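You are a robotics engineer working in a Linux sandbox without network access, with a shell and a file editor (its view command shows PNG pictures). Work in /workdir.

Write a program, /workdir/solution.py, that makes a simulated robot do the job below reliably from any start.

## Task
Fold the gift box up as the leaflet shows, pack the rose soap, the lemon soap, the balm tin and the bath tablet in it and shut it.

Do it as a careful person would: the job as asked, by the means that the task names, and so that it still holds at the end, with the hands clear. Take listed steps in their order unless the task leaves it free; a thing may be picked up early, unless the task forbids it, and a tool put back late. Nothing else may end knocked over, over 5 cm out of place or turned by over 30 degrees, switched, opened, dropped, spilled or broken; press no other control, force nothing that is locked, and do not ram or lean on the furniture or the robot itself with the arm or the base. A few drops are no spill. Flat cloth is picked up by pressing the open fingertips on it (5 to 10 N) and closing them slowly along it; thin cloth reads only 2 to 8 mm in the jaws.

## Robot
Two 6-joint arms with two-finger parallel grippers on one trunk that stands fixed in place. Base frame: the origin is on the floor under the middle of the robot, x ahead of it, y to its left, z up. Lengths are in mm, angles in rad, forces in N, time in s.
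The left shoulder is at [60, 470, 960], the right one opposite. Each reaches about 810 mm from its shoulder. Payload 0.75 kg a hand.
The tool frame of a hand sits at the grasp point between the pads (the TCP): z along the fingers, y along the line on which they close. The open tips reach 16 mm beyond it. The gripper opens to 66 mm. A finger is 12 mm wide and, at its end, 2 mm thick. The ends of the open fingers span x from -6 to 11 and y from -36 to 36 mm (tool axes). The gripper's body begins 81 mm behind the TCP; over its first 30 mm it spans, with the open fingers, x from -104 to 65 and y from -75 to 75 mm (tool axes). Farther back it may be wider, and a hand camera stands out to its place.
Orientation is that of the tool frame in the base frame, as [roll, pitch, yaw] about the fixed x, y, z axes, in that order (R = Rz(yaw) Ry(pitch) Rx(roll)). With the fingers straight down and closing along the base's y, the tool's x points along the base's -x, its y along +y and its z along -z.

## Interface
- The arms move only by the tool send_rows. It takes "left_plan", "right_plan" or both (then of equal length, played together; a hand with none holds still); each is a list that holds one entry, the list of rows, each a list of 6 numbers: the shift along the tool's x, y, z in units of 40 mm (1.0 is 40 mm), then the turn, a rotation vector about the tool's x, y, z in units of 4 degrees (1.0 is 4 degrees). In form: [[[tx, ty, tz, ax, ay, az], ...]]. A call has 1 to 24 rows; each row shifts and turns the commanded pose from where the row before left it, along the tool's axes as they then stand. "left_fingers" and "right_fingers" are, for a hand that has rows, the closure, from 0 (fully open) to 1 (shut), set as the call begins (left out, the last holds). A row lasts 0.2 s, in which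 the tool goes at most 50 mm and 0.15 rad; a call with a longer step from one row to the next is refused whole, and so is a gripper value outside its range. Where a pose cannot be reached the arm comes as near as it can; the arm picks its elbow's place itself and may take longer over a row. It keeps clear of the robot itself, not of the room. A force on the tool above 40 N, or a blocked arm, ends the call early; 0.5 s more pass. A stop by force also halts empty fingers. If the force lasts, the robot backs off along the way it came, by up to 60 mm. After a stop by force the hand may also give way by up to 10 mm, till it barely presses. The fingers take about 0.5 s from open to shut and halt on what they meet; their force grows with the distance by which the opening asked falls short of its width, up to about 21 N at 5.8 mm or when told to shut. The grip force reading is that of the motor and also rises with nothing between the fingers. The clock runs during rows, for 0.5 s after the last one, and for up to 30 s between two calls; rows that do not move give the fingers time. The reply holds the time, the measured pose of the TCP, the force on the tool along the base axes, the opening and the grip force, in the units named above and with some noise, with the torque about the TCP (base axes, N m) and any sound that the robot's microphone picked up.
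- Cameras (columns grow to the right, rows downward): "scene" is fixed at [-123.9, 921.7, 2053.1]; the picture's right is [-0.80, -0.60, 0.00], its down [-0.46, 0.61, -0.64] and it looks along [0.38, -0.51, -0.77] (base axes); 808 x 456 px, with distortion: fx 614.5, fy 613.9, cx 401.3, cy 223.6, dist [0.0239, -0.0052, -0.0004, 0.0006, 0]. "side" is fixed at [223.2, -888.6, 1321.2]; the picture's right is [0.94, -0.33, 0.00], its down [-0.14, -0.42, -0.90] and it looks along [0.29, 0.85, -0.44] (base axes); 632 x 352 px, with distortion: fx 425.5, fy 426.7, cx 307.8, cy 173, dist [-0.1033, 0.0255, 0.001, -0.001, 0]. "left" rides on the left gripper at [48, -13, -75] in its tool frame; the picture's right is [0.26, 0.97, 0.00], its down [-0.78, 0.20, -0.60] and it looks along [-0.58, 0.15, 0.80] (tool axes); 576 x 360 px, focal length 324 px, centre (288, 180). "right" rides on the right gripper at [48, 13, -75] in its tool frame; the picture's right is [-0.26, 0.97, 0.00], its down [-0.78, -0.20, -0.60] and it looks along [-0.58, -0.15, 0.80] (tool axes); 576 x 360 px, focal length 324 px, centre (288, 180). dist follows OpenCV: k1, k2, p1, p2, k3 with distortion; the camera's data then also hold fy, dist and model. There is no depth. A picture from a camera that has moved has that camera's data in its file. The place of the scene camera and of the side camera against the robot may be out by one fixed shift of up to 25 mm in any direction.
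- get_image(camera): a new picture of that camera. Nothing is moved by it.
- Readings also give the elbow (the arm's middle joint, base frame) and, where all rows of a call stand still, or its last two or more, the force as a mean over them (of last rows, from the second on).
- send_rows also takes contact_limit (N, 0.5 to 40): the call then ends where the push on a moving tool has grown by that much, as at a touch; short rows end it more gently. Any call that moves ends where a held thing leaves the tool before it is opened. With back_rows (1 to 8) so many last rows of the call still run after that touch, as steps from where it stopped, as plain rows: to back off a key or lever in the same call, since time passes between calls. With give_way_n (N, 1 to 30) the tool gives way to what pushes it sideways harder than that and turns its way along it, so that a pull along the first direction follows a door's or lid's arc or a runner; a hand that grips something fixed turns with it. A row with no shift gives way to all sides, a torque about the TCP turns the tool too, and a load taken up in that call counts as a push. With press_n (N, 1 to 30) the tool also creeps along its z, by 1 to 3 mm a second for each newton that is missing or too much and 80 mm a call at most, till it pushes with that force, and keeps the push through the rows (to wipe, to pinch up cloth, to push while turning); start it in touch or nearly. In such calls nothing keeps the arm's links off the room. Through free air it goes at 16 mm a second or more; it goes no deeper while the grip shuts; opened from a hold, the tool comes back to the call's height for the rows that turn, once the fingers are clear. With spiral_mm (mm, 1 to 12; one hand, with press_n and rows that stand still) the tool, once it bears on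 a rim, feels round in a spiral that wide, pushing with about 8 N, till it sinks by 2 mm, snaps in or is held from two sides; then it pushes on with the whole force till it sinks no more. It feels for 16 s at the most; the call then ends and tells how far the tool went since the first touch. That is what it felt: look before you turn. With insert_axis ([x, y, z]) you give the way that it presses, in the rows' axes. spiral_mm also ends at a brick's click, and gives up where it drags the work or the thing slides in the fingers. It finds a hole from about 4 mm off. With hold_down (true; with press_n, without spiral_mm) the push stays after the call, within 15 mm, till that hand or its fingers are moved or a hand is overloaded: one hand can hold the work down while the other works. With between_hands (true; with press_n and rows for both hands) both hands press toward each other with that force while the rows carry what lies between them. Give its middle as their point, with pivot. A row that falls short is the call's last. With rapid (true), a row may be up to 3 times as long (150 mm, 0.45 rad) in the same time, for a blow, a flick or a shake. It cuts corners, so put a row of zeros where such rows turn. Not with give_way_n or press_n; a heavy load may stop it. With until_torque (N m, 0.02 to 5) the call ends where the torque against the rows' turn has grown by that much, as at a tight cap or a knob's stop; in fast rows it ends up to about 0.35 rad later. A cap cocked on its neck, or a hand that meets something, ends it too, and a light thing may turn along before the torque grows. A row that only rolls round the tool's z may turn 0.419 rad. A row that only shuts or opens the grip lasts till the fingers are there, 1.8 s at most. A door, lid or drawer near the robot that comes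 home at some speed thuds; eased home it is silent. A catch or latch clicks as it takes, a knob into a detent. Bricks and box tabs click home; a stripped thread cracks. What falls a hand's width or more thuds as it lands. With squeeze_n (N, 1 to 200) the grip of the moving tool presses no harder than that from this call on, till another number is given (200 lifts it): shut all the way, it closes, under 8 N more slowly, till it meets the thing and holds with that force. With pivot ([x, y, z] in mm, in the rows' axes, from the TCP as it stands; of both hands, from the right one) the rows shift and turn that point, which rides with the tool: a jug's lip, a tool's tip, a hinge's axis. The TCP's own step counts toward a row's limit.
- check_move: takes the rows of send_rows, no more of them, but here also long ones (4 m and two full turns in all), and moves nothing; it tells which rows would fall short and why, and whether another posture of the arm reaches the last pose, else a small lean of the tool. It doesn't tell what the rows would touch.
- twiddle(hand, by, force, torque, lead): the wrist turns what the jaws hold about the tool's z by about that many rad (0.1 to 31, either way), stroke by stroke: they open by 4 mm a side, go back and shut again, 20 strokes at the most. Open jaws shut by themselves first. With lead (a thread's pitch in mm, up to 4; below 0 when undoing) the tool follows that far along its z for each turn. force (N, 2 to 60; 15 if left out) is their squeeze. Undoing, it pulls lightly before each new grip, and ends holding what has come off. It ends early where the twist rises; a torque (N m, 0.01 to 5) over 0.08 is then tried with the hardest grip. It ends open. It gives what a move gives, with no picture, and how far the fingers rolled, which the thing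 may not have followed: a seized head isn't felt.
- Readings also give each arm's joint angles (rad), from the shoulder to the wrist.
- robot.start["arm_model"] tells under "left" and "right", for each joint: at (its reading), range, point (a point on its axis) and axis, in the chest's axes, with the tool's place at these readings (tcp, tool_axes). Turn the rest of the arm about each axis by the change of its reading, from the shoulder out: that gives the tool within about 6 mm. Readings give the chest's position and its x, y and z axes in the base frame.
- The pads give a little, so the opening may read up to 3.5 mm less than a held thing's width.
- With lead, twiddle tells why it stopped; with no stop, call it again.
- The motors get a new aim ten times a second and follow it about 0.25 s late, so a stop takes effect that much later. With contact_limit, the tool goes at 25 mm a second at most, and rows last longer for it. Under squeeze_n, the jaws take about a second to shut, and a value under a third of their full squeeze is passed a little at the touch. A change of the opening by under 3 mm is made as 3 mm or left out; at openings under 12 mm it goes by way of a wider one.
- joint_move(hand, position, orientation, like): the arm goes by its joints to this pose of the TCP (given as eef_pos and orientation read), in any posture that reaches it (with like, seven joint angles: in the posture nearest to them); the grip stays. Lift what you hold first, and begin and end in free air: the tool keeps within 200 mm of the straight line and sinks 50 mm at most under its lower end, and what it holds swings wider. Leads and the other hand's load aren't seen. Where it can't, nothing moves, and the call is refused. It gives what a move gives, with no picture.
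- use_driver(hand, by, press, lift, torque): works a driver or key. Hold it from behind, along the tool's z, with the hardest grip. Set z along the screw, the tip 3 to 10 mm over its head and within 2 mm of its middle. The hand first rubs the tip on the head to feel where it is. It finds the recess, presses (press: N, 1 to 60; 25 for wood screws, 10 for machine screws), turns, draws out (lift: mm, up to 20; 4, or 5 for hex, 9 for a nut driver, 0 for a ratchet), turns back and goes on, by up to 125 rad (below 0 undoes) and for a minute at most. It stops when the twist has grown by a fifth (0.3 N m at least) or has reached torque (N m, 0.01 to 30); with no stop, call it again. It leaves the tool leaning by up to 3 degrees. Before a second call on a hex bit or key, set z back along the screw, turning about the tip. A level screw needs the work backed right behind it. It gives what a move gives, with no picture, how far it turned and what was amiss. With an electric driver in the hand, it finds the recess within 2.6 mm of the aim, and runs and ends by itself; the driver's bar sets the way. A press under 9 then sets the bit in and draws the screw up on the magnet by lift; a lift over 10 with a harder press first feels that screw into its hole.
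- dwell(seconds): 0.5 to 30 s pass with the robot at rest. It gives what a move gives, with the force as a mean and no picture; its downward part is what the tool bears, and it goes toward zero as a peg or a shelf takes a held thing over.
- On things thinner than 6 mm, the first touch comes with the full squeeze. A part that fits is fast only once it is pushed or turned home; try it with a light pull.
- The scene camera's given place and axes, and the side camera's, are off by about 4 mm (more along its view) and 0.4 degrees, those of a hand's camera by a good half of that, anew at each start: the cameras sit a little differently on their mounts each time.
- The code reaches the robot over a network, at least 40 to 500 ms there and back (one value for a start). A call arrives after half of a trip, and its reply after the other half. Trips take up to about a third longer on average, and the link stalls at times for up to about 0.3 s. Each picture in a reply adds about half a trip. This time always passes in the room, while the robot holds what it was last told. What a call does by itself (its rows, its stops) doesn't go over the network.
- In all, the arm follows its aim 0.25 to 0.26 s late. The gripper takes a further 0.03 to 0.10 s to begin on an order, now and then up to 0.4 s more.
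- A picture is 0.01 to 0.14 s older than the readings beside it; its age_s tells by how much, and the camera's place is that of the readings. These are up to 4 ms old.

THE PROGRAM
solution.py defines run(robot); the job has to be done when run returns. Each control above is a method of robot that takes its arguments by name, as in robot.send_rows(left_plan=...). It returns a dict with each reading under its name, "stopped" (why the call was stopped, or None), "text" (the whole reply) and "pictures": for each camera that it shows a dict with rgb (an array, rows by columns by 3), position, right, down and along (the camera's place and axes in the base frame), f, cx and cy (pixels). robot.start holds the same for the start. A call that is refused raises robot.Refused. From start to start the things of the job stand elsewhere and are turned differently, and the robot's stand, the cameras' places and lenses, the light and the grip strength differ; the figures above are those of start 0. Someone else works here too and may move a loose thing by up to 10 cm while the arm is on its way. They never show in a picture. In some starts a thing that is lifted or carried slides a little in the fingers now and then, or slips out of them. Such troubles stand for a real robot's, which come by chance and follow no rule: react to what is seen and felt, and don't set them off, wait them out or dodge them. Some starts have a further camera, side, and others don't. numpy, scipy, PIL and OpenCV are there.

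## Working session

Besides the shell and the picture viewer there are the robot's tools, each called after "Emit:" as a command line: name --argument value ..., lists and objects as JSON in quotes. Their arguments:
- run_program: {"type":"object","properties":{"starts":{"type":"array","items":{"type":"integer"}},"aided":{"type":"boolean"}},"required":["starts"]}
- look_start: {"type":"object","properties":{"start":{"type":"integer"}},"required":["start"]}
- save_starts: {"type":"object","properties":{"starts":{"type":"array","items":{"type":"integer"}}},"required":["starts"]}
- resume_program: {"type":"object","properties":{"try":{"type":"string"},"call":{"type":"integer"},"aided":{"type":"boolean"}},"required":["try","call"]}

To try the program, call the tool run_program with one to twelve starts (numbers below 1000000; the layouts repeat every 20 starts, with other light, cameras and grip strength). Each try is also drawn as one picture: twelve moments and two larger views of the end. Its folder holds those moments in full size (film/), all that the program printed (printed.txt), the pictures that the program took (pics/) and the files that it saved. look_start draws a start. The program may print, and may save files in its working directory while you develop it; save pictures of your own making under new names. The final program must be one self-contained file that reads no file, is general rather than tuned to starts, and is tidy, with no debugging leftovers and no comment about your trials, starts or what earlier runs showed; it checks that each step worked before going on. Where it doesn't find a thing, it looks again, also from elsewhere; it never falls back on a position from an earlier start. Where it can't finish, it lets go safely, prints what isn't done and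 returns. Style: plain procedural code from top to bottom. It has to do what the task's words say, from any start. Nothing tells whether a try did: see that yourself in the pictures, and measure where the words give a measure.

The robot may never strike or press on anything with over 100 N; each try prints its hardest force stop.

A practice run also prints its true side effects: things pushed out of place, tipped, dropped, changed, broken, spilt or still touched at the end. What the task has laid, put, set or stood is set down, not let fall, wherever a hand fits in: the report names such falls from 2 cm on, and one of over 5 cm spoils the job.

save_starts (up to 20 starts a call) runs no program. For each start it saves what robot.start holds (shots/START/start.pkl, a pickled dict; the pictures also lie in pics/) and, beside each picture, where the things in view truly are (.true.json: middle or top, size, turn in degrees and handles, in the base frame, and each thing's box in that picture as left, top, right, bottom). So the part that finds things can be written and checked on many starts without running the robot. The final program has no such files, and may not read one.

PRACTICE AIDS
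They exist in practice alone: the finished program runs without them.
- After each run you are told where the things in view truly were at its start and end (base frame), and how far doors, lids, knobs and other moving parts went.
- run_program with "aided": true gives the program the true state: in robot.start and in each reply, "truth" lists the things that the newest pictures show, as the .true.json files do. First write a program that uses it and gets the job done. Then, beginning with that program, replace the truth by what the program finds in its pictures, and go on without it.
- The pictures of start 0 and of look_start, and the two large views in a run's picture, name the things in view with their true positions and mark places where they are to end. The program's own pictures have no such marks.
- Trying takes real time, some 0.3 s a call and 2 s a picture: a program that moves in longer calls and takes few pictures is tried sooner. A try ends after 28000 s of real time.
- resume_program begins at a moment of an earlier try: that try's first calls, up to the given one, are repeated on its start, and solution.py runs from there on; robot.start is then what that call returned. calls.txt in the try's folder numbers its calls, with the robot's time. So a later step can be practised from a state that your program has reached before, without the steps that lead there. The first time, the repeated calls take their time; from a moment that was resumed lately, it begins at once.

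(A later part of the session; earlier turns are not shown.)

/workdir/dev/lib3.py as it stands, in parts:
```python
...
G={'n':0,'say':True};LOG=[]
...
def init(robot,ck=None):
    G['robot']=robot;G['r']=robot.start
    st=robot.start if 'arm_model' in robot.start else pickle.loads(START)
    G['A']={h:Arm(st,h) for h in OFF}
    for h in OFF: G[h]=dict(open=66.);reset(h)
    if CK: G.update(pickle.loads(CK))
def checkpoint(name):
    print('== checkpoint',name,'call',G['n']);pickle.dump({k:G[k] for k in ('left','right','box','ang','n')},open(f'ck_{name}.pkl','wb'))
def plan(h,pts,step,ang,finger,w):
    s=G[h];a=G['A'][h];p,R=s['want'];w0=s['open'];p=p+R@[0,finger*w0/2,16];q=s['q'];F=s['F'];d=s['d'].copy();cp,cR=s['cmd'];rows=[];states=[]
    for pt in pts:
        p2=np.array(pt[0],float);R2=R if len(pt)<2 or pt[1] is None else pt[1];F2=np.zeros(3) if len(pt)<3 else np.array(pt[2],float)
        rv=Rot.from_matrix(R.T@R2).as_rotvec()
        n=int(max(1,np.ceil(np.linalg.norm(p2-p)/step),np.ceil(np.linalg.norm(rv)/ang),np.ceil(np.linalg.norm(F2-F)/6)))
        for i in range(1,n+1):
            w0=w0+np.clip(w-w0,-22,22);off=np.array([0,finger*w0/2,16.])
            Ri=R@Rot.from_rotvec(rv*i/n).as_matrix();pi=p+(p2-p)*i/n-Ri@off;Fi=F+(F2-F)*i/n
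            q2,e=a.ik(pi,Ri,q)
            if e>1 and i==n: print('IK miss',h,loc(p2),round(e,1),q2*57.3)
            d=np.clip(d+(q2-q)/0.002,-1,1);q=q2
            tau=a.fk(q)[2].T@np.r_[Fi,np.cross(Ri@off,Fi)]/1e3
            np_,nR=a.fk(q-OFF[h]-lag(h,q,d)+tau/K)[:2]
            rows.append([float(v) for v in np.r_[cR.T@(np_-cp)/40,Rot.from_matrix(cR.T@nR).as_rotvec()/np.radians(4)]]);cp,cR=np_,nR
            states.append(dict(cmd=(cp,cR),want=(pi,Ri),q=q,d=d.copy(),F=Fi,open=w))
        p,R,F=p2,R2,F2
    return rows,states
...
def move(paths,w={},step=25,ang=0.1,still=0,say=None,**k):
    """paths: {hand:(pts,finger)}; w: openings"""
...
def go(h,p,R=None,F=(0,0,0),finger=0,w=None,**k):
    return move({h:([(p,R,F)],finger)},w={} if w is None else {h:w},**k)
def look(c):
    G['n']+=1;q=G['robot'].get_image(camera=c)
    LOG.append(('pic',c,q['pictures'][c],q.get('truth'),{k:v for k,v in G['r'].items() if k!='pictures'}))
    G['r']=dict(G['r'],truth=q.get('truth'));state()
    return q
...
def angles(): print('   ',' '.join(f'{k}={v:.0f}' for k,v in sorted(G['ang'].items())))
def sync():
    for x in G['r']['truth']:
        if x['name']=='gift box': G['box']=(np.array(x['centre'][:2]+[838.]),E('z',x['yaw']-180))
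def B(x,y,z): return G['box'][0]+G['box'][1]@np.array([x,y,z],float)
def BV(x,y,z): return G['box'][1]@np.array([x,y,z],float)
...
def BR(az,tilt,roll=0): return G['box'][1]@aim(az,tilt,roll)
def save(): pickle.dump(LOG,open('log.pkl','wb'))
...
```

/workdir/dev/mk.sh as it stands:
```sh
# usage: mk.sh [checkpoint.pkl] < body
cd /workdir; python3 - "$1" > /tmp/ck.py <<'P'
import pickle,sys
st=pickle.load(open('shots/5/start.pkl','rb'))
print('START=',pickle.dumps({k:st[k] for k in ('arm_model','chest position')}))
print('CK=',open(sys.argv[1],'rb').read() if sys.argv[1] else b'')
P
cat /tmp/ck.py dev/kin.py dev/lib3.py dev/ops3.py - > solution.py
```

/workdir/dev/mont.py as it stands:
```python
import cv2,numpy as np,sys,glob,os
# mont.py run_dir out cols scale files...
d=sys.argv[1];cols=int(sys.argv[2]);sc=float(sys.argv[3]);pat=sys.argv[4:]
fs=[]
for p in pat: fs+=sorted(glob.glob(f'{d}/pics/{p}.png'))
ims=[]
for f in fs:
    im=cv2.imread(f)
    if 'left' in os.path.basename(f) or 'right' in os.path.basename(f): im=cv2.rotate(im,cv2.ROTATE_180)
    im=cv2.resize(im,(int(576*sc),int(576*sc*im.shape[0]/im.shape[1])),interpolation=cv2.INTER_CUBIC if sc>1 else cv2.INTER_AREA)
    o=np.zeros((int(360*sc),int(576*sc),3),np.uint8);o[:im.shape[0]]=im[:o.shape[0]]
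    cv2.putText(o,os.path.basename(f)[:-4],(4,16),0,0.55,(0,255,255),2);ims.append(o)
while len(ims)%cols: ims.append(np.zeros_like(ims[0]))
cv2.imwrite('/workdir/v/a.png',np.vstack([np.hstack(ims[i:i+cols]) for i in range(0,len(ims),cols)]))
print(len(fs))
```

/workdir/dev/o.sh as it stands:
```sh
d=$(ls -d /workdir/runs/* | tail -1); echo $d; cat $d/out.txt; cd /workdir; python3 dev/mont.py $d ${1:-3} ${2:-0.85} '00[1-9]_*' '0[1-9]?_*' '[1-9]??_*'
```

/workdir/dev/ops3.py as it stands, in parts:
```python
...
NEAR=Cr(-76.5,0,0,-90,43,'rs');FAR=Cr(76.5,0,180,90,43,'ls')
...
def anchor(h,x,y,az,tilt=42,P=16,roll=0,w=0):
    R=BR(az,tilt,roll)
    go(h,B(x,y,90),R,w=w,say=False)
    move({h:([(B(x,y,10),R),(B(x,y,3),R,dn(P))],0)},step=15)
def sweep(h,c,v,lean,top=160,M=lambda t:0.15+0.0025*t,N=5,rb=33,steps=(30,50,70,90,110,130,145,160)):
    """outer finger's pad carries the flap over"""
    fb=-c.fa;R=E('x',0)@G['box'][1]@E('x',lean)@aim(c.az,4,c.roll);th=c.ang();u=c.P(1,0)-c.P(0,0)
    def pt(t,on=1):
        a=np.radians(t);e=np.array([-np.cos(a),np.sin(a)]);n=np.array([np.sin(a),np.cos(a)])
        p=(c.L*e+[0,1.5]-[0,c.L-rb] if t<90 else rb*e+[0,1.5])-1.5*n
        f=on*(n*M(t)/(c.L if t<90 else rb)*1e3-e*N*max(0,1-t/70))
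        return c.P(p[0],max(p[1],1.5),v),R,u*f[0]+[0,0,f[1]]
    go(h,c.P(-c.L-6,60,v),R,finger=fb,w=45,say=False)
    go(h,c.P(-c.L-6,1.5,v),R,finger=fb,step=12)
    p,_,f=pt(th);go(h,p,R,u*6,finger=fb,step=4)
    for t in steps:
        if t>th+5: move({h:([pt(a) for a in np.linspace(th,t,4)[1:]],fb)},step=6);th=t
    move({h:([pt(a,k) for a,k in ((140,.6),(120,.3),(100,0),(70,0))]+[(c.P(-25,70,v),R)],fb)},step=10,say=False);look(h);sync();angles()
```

```bash
cd /workdir; sh dev/o.sh 4 0.65
```

```text
/workdir/runs/024_start5
r [-30  15  70] e[-3  3  0] F[ 0  1 -2] o66  | 387,-88 y2 
r [-58   0   3] e[-7  0  0] F[ 0 -1 22] o57  | 384,-88 y2 
r [-60   0   3] e[-5  0  1] F[-5 -5 18] o55  | 384,-88 y2 rs=34 
    rs=11
r [58  0  3] e[3 1 0] F[-2  0 18] o59  | 386,-88 y2 
r [60  0  3] e[1 0 2] F[4 3 8] o52  | 386,-88 y2 ls=13 
    ls=10 rs=11
== checkpoint pre call 20
l [20 35  3] e[-1  4 -1] F[ 0  2 21] o0  | 381,-90 y2 
r [-126  -25    2] e[0 2 2] F[-1 -2  6] o44  | 381,-90 y2 
r [-119  -25    2] e[0 2 2] F[-9 -3  4] o46  | 381,-90 y2 
r [-114  -25   12] e[-2  1  0] F[-8 -2 -3] o46  | 381,-90 y2 rs=22 
r [-105  -25   23] e[-3  1  2] F[-8 -1 -1] o46  | 381,-90 y2 rs=44 
r [-93 -25  31] e[10  3  7] F[-7 -1  1] o45  | 381,-90 y2 rs=83 
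r [-78 -25  34] e[20 -4  4] F[-8 -1  0] o45  | 383,-91 y4 rs=117 
r [-67 -25  33] e[22 -9  2] F[-7  0  4] o45  | 383,-91 y4 rs=135 
r [-56 -25  28] e[16 -9  2] F[-10  -3  12] o46  | 383,-91 y4 rs=144 rbe=-18 rfe=-18 
r [-50 -25  22] e[14 -8  2] F[-6 -4 17] o45  | 383,-91 y4 rs=154 rbe=-51 rfe=-51 
r [-46 -25  14] e[12 -9  5] F[-8 -7 25] o45  | 383,-91 y4 rs=162 rbe=-79 rfe=-79 
    ls=10 rbe=-38 rfe=-38 rs=87
6
```

```bash
cd /workdir; python3 - <<'E'
s=open('dev/lib3.py').read()
s=s.replace("""            rows.append([float(v) for v in np.r_[cR.T@(np_-cp)/40,Rot.from_matrix(cR.T@nR).as_rotvec()/np.radians(4)]]);cp,cR=np_,nR
            states.append(dict(cmd=(cp,cR),want=(pi,Ri),q=q,d=d.copy(),F=Fi,open=w))
""","""            tv=Rot.from_matrix(cR.T@nR).as_rotvec();m=int(max(np.linalg.norm(np_-cp)/48,np.linalg.norm(tv)/0.145))+1;dp=(np_-cp)/m
            for j in range(m):
                rows.append([float(v) for v in np.r_[cR.T@dp/40,tv/m/np.radians(4)]]);cp,cR=cp+dp,cR@Rot.from_rotvec(tv/m).as_matrix()
                states.append(dict(cmd=(cp,cR),want=(pi,Ri),q=q,d=d.copy(),F=Fi,open=w))
""")
open('dev/lib3.py','w').write(s)
s=open('dev/ops3.py').read()
s=s.replace("M=lambda t:0.15+0.0025*t","M=lambda t:0.17+0.2*max(0,t-145)/15")
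s+='''
def ear(h,sx,sy,name,top=140,r=36,tilt=28,steps=(0,45,90,120,140)):
    H=np.array([sx*76.5,sy*78.3,14]);e1=np.array([0,sy,0.]);e2=np.array([-sx,0,0.]);R=BR(-90*sy,tilt,0)
    def pt(t,on=1,rr=r):
        a=np.radians(t);d=np.cos(a)*e1+np.sin(a)*e2;n=-np.sin(a)*e1+np.cos(a)*e2
        return B(*(H+rr*d-6*n)),R,BV(*n)*1.2*on
    t0=G['ang'].get(name,0)-25;p=pt(t0,0)[0]
    go(h,p+[0,0,60],R,w=0,say=False);go(h,p,R,step=15)
    for t in steps:
        if t>t0: move({h:([pt(a) for a in np.linspace(t0,t,4)[1:]],0)},step=8);t0=t
    p=pt(60,0,r+4)[0]
    move({h:([pt(110,0),pt(85,0),(p,R),(p+[0,0,60],R)],0)},step=12,say=False);look(h);sync();angles()
'''
open('dev/ops3.py','w').write(s)
E
sh dev/mk.sh runs/024_start5/ck_pre.pkl <<'E'
def run(robot):
    init(robot)
    h='right'
    go(h,B(-120,-60,80),say=False)
    anchor('left',20,35,-70);look(h);sync()
    sweep(h,NEAR,-25,20)
    go('left',B(20,35,80));go(h,B(60,-90,100),say=False)
    anchor('left',-20,35,-80);look(h);sync()
    sweep(h,FAR,25,20);checkpoint('sides')
    ear(h,1,-1,'lbe');ear(h,-1,-1,'rbe');checkpoint('bears')
    go('left',B(-20,140,100),say=False)
    anchor(h,0,-25,80,tilt=38);look(h);sync()
    ear('left',1,1,'lfe');ear('left',-1,1,'rfe');checkpoint('ears')
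    look('side');look('scene')
    save()
E
```

```text
(no output)
```

Emit:
resume_program --try "024_start5" --call 20 --aided true

```text
start 5: the program ran to its end; ended at 159 s after 77 calls; force stops 0; side effects: guest box is still touched; picture: runs/025_start5/film.png
truly, at the start (base frame, mm): gift box middle [410.0, -100.0, 839.0], turned 180.0 degrees; rose soap middle [441.0, 216.0, 847.0], turned -105.0 degrees; gift box inside top [410.0, -102.0, 841.0], turned 180.0 degrees; lemon soap middle [341.0, 139.0, 847.0], turned -80.0 degrees; balm tin middle [426.0, 142.0, 847.0], turned -7.0 degrees; bath tablet middle [355.0, 224.0, 847.0], turned -4.0 degrees; gift box right front ear middle [312.0, 5.0, 839.0], turned to -0.0 degrees (shut 90.0, open 0.0); gift box right side middle [312.0, -100.0, 839.0], turned to 0.0 degrees (shut 90.0, open 0.0); gift box front wall middle [410.0, 3.0, 839.0], turned to -0.0 degrees (shut 90.0, open 0.0); gift box wall top middle [410.0, 28.0, 839.0], turned to 0.0 degrees (shut 90.0, open 0.0); gift box inner wall middle [410.0, 52.0, 839.0], turned to 0.0 degrees (shut 90.0, open 0.0); gift box right back ear middle [312.0, -203.0, 839.0], turned to 0.0 degrees (shut 90.0, open 0.0); UV steriliser start button middle [543.0, 300.0, 868.0], slid to -0.0 (shut 0.0, open 2.0); gift box back wall middle [410.0, -204.0, 839.0], turned to -0.0 degrees (shut 90.0, open 0.0); gift box left front ear middle [508.0, 5.0, 839.0], turned to -0.0 degrees (shut 90.0, open 0.0); gift box left side middle [508.0, -100.0, 839.0], turned to 0.0 degrees (shut 90.0, open 0.0)
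truly, at the end (base frame, mm): gift box middle [371.0, -70.0, 839.0], turned -179.0 degrees; rose soap middle [441.0, 216.0, 847.0], turned -105.0 degrees; gift box inside top [371.0, -72.0, 841.0], turned -179.0 degrees; lemon soap middle [341.0, 139.0, 847.0], turned -80.0 degrees; balm tin middle [426.0, 142.0, 847.0], turned -7.0 degrees; bath tablet middle [355.0, 224.0, 847.0], turned -4.0 degrees; gift box back wall middle [373.0, -173.0, 839.0], turned to 0.0 degrees (shut 90.0, open 0.0); gift box right front ear middle [310.0, 17.0, 867.0], turned to 67.5 degrees (shut 90.0, open 0.0); gift box left back ear middle [435.0, -156.0, 867.0], turned to 67.8 degrees (shut 90.0, open 0.0); gift box right back ear middle [313.0, -157.0, 866.0], turned to 71.8 degrees (shut 90.0, open 0.0); gift box left side middle [454.0, -68.0, 860.0], turned to 71.7 degrees (shut 90.0, open 0.0); gift box right side middle [288.0, -72.0, 860.0], turned to 74.1 degrees (shut 90.0, open 0.0); gift box front wall middle [368.0, 33.0, 840.0], turned to 0.0 degrees (shut 90.0, open 0.0); gift box wall top middle [368.0, 58.0, 840.0], turned to -0.0 degrees (shut 90.0, open 0.0); gift box inner wall middle [367.0, 82.0, 840.0], turned to -0.0 degrees (shut 90.0, open 0.0); gift box left front ear middle [428.0, 20.0, 868.0], turned to 67.5 degrees (shut 90.0, open 0.0)
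truly, parts that move: gift box right front ear turns from 90 (shut) to 0 (open) degrees: -0 at the start, -32.3 to 134.1 on the way, 67.5 at the end; gift box right side turns from 90 (shut) to 0 (open) degrees: 0 at the start, 0 to 148.7 on the way, 74.1 at the end; gift box front wall turns from 90 (shut) to 0 (open) degrees: -0 at the start, -0 to 0.1 on the way, 0 at the end; gift box wall top turns from 90 (shut) to 0 (open) degrees: 0 at the start, 0 to 0 on the way, -0 at the end; gift box inner wall turns from 90 (shut) to 0 (open) degrees: 0 at the start, 0 to 0 on the way, -0 at the end; gift box right back ear turns from 90 (shut) to 0 (open) degrees: 0 at the start, -32.2 to 141.9 on the way, 71.8 at the end; UV steriliser start button slides from 0 (shut) to 2 (open) mm: -0 at the start, -0 to -0 on the way, -0 at the end; gift box back wall turns from 90 (shut) to 0 (open) degrees: -0 at the start, -0 to 0.1 on the way, 0 at the end
```

```bash
cd /workdir; sh dev/o.sh 4 0.65
```

```text
/workdir/runs/025_start5
l [20 35  3] e[-2  3 -1] F[-1  3 20] o0  | 381,-90 y2 
r [-126  -25    2] e[0 2 2] F[-1 -2  7] o44  | 381,-90 y2 
r [-119  -25    2] e[0 2 2] F[-11  -4   6] o46  | 381,-90 y2 
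r [-114  -25   12] e[-3  1 -1] F[-7 -1 -2] o46  | 381,-90 y2 rs=20 
r [-105  -25   23] e[-7  1 -3] F[-9 -2 -3] o46  | 381,-90 y2 rs=35 
r [-93 -25  31] e[-5  2  1] F[-10  -4   4] o46  | 381,-90 y2 rs=62 
r [-78 -25  34] e[1 3 2] F[-7  0  1] o45  | 381,-90 y2 rs=92 
r [-67 -25  33] e[1 3 2] F[-6  0  3] o45  | 381,-90 y2 rs=112 
r [-56 -25  28] e[1 3 0] F[-6 -1  4] o45  | 381,-90 y2 rs=134 
r [-50 -25  22] e[-3  3  4] F[-9 -4 14] o46  | 381,-90 y2 rs=140 rbe=-10 rfe=-10 
r [-46 -25  14] e[-4  3  8] F[-12  -7  24] o46  | 381,-90 y2 rs=149 rbe=-32 rfe=-32 
    ls=10 rbe=-20 rfe=-20 rs=80
l [20 35 80] e[-2  1  0] F[ 0  0 -2] o0  | 378,-86 y3 
l [-20  35   3] e[-2  2 -1] F[-1  1 19] o0  | 378,-86 y3 
r [126 -25   1] e[0 2 3] F[ 0 -2  8] o45  | 378,-86 y3 ls=8 
r [119 -25   1] e[-2  4  3] F[11  4  1] o46  | 378,-86 y3 
r [114 -25  12] e[0 4 3] F[ 9  3 -1] o46  | 378,-86 y2 ls=22 
r [105 -25  23] e[ 3  0 -1] F[12  3 -3] o46  | 376,-87 y1 ls=35 
r [ 93 -25  31] e[3 0 4] F[10  3  0] o46  | 376,-87 y1 ls=59 
r [ 78 -25  34] e[-2  2  3] F[8 1 1] o45  | 376,-87 y1 ls=87 
r [ 67 -25  33] e[-4  3  3] F[6 0 3] o45  | 376,-87 y1 ls=110 
r [ 56 -25  28] e[-6  3  1] F[4 1 4] o45  | 376,-87 y1 ls=134 
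r [ 50 -25  22] e[-1  4  7] F[4 1 8] o45  | 376,-87 y1 ls=136 lbe=-3 lfe=-3 
r [ 46 -25  14] e[ 1  3 12] F[ 6  1 17] o45  | 376,-87 y1 ls=143 lbe=-16 lfe=-16 
    lbe=-6 lfe=-6 ls=78 rbe=-20 rfe=-20 rs=80
== checkpoint sides call 55
r [ 100 -106   14] e[-1  1 -1] F[1 0 2] o0  | 375,-87 y1 lbe=-1 
r [  82 -114   14] e[-1  1 -1] F[ 5  1 -1] o0  | 375,-87 y1 lbe=15 ls=86 
r [  55 -108   14] e[-3  4 -1] F[ 5  1 -1] o0  | 375,-87 y1 lbe=53 ls=90 
r [ 40 -84  14] e[-3  4 -1] F[-2 -3  0] o0  | 375,-87 y1 lbe=92 ls=78 
r [ 42 -65  14] e[-2  3 -1] F[-4 -2  1] o0  | 375,-87 y1 lbe=118 
r [ 49 -55  14] e[-1  2 -1] F[-4 -2  0] o0  | 375,-87 y1 lbe=135 ls=74 
    lbe=68 lfe=-6 ls=72 rbe=-20 rfe=-20 rs=80
r [-106  -99   14] e[-1  1  0] F[0 0 2] o0  | 375,-87 y1 rbe=-12 rs=76 
r [ -83 -114   14] e[ 1  1 -1] F[-4 -1  2] o0  | 376,-87 y1 rbe=19 rs=82 
r [ -55 -108   14] e[-2  2 -1] F[-3 -1  1] o0  | 376,-87 y1 rbe=48 rs=89 
r [-40 -84  14] e[-3  2 -1] F[-2 -3 -1] o0  | 376,-87 y1 rbe=92 rs=80 
r [-42 -65  14] e[-3  3 -1] F[-1 -3  1] o0  | 376,-87 y1 rbe=124 
r [-49 -55  14] e[-4  2 -1] F[-2 -2  0] o0  | 376,-87 y1 rbe=142 rs=76 
    lbe=68 lfe=-6 ls=72 rbe=72 rfe=-20 rs=76
== checkpoint bears call 73
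r [  0 -25   3] e[-2  2  5] F[-3 -7 31] o0  | 370,-71 y1 
l [100 106  14] e[2 1 4] F[ 0 -1  2] o0  | 371,-70 y1 
l [ 83 114  14] e[-1 -4  4] F[ 6 -4  0] o0  | 371,-70 y1 lfe=12 ls=86 
l [ 55 108  14] e[ 0 -3  4] F[ 6 -3 -2] o0  | 371,-70 y1 lfe=47 ls=92 
l [40 84 14] e[-2  0  0] F[-4  5  1] o0  | 371,-70 y1 lfe=90 ls=78 
l [42 65 14] e[0 2 1] F[-3  5  0] o0  | 371,-70 y1 lfe=116 ls=76 
l [49 55 14] e[2 2 2] F[-5  4  0] o0  | 371,-70 y1 lfe=134 ls=72 
    lbe=68 lfe=68 ls=72 rbe=72 rfe=-20 rs=76
l [-106   99   14] e[-4 -1  6] F[-4  4 12] o0  | 371,-70 y1 
l [-82 114  14] e[ 3  4 -2] F[-3  3  2] o0  | 371,-70 y1 rfe=19 rs=83 
l [-55 108  14] e[-1  2 -3] F[-3  2  1] o0  | 371,-70 y1 rfe=46 rs=88 
l [-40  84  14] e[-1  2 -2] F[-2  5  0] o0  | 371,-70 y1 rfe=86 rs=81 
l [-42  65  14] e[-3  2 -2] F[-2  4  1] o0  | 371,-70 y1 rfe=115 rs=78 
l [-49  55  14] e[-4  2 -2] F[-1  3  1] o0  | 371,-70 y1 rfe=134 rs=74 
    lbe=68 lfe=68 ls=72 rbe=72 rfe=68 rs=74
== checkpoint ears call 95
12
```

```bash
cd /workdir; ls; ls dev runs; cat dev/mk.sh dev/o.sh; cat dev/kin.py dev/lib3.py
```

```text
dev
pics
runs
shots
solution.py
start0
v
dev:
base0.py
base1.py
cal12.pkl
cal5.pkl
fr.py
kin.py
lib2.py
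lib3.py
mk.sh
mont.py
o.sh
ops2.py
ops3.py
ortho.py
outline.py
t1.py
t2.py
t3.py
t4.py
vfit.py
vis.py

runs:
002_start0
003_start5
004_start5
005_start5
006_start5
007_start5
008_start12
008_start5
009_start5
010_start5
011_start5
012_start5
013_start5
014_start5
015_start5
016_start5
017_start5
018_start5
019_start5
020_start5
021_start5
022_start5
023_start5
024_start5
025_start5
# usage: mk.sh [checkpoint.pkl] < body
cd /workdir; python3 - "$1" > /tmp/ck.py <<'P'
import pickle,sys
st=pickle.load(open('shots/5/start.pkl','rb'))
print('START=',pickle.dumps({k:st[k] for k in ('arm_model','chest position')}))
print('CK=',open(sys.argv[1],'rb').read() if sys.argv[1] else b'')
P
cat /tmp/ck.py dev/kin.py dev/lib3.py dev/ops3.py - > solution.py
d=$(ls -d /workdir/runs/* | tail -1); echo $d; cat $d/out.txt; cd /workdir; python3 dev/mont.py $d ${1:-3} ${2:-0.85} '00[1-9]_*' '0[1-9]?_*' '[1-9]??_*'
import numpy as np,pickle
from scipy.spatial.transform import Rotation as Rot
IDX=[0,1,3,4,5,6]
class Arm:
    def __init__(s,start,h):
        m=start['arm_model'][h];c=np.array(start['chest position'])
        s.at=np.array(m['at'])[IDX];s.pt=np.array(m['point'])[IDX]+c;s.ax=np.array(m['axis'])[IDX];s.ax/=np.linalg.norm(s.ax,axis=1)[:,None]
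        s.rng=np.array(m['range'])[IDX];s.tcp=np.array(m['tcp'])+c;s.R=Rot.from_matrix(np.array(m['tool_axes']).T).as_matrix()
    def fk(s,q):
        R=np.eye(3);t=np.zeros(3);P=[];A=[]
        for i in range(6):
            p=R@s.pt[i]+t;a=R@s.ax[i];P.append(p);A.append(a)
            Q=Rot.from_rotvec(a*(q[i]-s.at[i])).as_matrix();R=Q@R;t=Q@(t-p)+p
        p=R@s.tcp+t;P=np.array(P);A=np.array(A)
        return p,R@s.R,np.vstack([np.cross(A,p-P).T,A.T]),P
    def ik(s,p,R,q):
        q=np.array(q,float);W=np.array([1,1,1,200,200,200.])
        for i in range(60):
            pc,Rc,J,_=s.fk(q);e=W*np.r_[p-pc,Rot.from_matrix(R@Rc.T).as_rotvec()]
            if np.linalg.norm(e)<0.01:break
            J=W[:,None]*J;d=np.linalg.solve(J.T@J+4*np.eye(6),J.T@e);q=np.clip(q+d*min(1,0.3/np.abs(d).max()),s.rng[:,0],s.rng[:,1])
        return q,np.linalg.norm(e)
import numpy as np, cv2, pickle
from scipy.spatial.transform import Rotation as Rot
np.set_printoptions(precision=1,suppress=True,linewidth=200)
_f=open('out.txt','w');_p=print
def print(*a): _p(*a,file=_f,flush=True)
DOWN=np.diag([-1.,1,-1])
def E(axis,deg): return Rot.from_euler(axis,deg,degrees=True).as_matrix()
def aim(az,tilt,roll=0): return E('z',az)@E('y',-tilt)@DOWN@E('z',roll)
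def pose(r,h): return np.array(r[h+'_eef_pos'],float),Rot.from_euler('xyz',r[h+'_orientation']).as_matrix()
G={'n':0,'say':True};LOG=[]
OFF={'right':np.array([16.4,-3,4.2,-36.5,-7.7,7.2])/1e3,'left':np.array([-22.3,8.1,-4.5,49.6,27.7,-36.4])/1e3}
K=np.array([56,245,160,48,80,32.])
def grav(a,q):
    p,R,J,P=a.fk(q);A=J[3:].T
    pts=[(P[1]+P[2])/2,(P[2]+P[4])/2,P[4]+R[:,2]*110-R[:,0]*15];m=[0.9,0.8,0.85];first=[1,2,5]
    return np.array([sum(mm*9.81e-3*np.cross(c-P[j],[0,0,-1])@A[j] for c,mm,f in zip(pts,m,first) if f>=j) for j in range(6)])
def lag(h,q,d):
    g=grav(G['A'][h],q)
    if h=='right': lo=[-9,-17.2+1.2*g[1],-7,7.5,3.2,-7];hi=[2.1,-14+4.4*g[1],5.5,12.2,7.3,3.5]
    else: lo=[-5.4,-38+4.7*g[1],-11.6,-10.8,5.3,-3.7];hi=[3.9,-34+7.6*g[1],-1,-3.8,10.3,6.8]
    lo=np.array(lo);hi=np.array(hi)
    return ((lo+hi)/2-d*(hi-lo)/2)/1e3
def qmeas(h):
    r=G['r'];return G['A'][h].ik(*pose(r,h),np.array(r[h+'_joint angles'])[IDX])[0]
def true(h): return G['A'][h].fk(qmeas(h)+OFF[h])[:2]
def reset(h): G[h].update(cmd=pose(G['r'],h),want=true(h),q=qmeas(h)+OFF[h],d=np.zeros(6),F=np.zeros(3))
def init(robot,ck=None):
    G['robot']=robot;G['r']=robot.start
    st=robot.start if 'arm_model' in robot.start else pickle.loads(START)
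    G['A']={h:Arm(st,h) for h in OFF}
    for h in OFF: G[h]=dict(open=66.);reset(h)
    if CK: G.update(pickle.loads(CK))
def checkpoint(name):
    print('== checkpoint',name,'call',G['n']);pickle.dump({k:G[k] for k in ('left','right','box','ang','n')},open(f'ck_{name}.pkl','wb'))
def plan(h,pts,step,ang,finger,w):
    s=G[h];a=G['A'][h];p,R=s['want'];w0=s['open'];p=p+R@[0,finger*w0/2,16];q=s['q'];F=s['F'];d=s['d'].copy();cp,cR=s['cmd'];rows=[];states=[]
    for pt in pts:
        p2=np.array(pt[0],float);R2=R if len(pt)<2 or pt[1] is None else pt[1];F2=np.zeros(3) if len(pt)<3 else np.array(pt[2],float)
        rv=Rot.from_matrix(R.T@R2).as_rotvec()
        n=int(max(1,np.ceil(np.linalg.norm(p2-p)/step),np.ceil(np.linalg.norm(rv)/ang),np.ceil(np.linalg.norm(F2-F)/6)))
        for i in range(1,n+1):
            w0=w0+np.clip(w-w0,-22,22);off=np.array([0,finger*w0/2,16.])
            Ri=R@Rot.from_rotvec(rv*i/n).as_matrix();pi=p+(p2-p)*i/n-Ri@off;Fi=F+(F2-F)*i/n
            q2,e=a.ik(pi,Ri,q)
            if e>1 and i==n: print('IK miss',h,loc(p2),round(e,1),q2*57.3)
            d=np.clip(d+(q2-q)/0.002,-1,1);q=q2
            tau=a.fk(q)[2].T@np.r_[Fi,np.cross(Ri@off,Fi)]/1e3
            np_,nR=a.fk(q-OFF[h]-lag(h,q,d)+tau/K)[:2]
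            tv=Rot.from_matrix(cR.T@nR).as_rotvec();m=int(max(np.linalg.norm(np_-cp)/48,np.linalg.norm(tv)/0.145))+1;dp=(np_-cp)/m
            for j in range(m):
                rows.append([float(v) for v in np.r_[cR.T@dp/40,tv/m/np.radians(4)]]);cp,cR=cp+dp,cR@Rot.from_rotvec(tv/m).as_matrix()
                states.append(dict(cmd=(cp,cR),want=(pi,Ri),q=q,d=d.copy(),F=Fi,open=w))
        p,R,F=p2,R2,F2
    return rows,states
def tip(h,finger=0):
    p,R=true(h);return p+R@[0,finger*G['r'][h+'_opening']/2,16]
def move(paths,w={},step=25,ang=0.1,still=0,say=None,**k):
    """paths: {hand:(pts,finger)}; w: openings"""
    P={}
    for h in w: k[h+'_fingers']=float(1-w[h]/66)
    for h,(pts,finger) in paths.items(): P[h]=plan(h,pts,step,ang,finger,w.get(h,G[h]['open']))
    n=max(len(v[0]) for v in P.values())+still
    for i in range(0,n,24):
        m=min(24,n-i);G['n']+=1
        r=G['r']=G['robot'].send_rows(**{h+'_plan':[(P[h][0]+[[0]*6]*n)[i:i+m]] for h in P},**k)
        bad=r['stopped'] or 'out of reach' in r['text']
        for h in P:
            G[h].update(P[h][1][min(i+m,len(P[h][1]))-1])
            if bad: reset(h)
            else: LOG.append(('j',h,G[h]['cmd'],{k:v for k,v in r.items() if k.startswith(h)}))
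        extra=[l for l in r['text'].split('\n') if ':' not in l or 'reach' in l or 'sound' in l or 'hear' in l]
        if bad or extra: print('!!',r['stopped'],extra)
        if bad:break
    st=state()
    if say or say is None and G['say']:
        s=''
        for h in P:
            t=tip(h,paths[h][1]);w=np.array(paths[h][0][-1][0],float)
            s+=f"{h[0]} {loc(w).round().astype(int)} e{(t-w).round().astype(int)} F{np.array(r[h+'_wrist_force']).round().astype(int)} o{r[h+'_opening']:.0f} "
        print(s,st)
    return r
def go(h,p,R=None,F=(0,0,0),finger=0,w=None,**k):
    return move({h:([(p,R,F)],finger)},w={} if w is None else {h:w},**k)
def look(c):
    G['n']+=1;q=G['robot'].get_image(camera=c)
    LOG.append(('pic',c,q['pictures'][c],q.get('truth'),{k:v for k,v in G['r'].items() if k!='pictures'}))
    G['r']=dict(G['r'],truth=q.get('truth'));state()
    return q
def state():
    s='';G.setdefault('ang',{})
    for x in G['r'].get('truth') or []:
        if x['name']=='gift box': s=f"| {x['centre'][0]:.0f},{x['centre'][1]:.0f} y{(x['yaw'])%360-180:.0f} "+(f"t{x['tilt']} " if x['tilt'] else '')+s
        elif x['name'].startswith('gift box') and 'now' in x:
            n=''.join(w[0] for w in x['name'][9:].split())
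            if abs(x['now']-G['ang'].get(n,0))>1.5: G['ang'][n]=x['now'];s+=f"{n}={x['now']:.0f} "
    G['pend']=s
    return s
def angles(): print('   ',' '.join(f'{k}={v:.0f}' for k,v in sorted(G['ang'].items())))
def sync():
    for x in G['r']['truth']:
        if x['name']=='gift box': G['box']=(np.array(x['centre'][:2]+[838.]),E('z',x['yaw']-180))
def B(x,y,z): return G['box'][0]+G['box'][1]@np.array([x,y,z],float)
def BV(x,y,z): return G['box'][1]@np.array([x,y,z],float)
def loc(p): return G['box'][1].T@(p-G['box'][0])
def BR(az,tilt,roll=0): return G['box'][1]@aim(az,tilt,roll)
def save(): pickle.dump(LOG,open('log.pkl','wb'))
def dn(P): return (0,0,-P)
```

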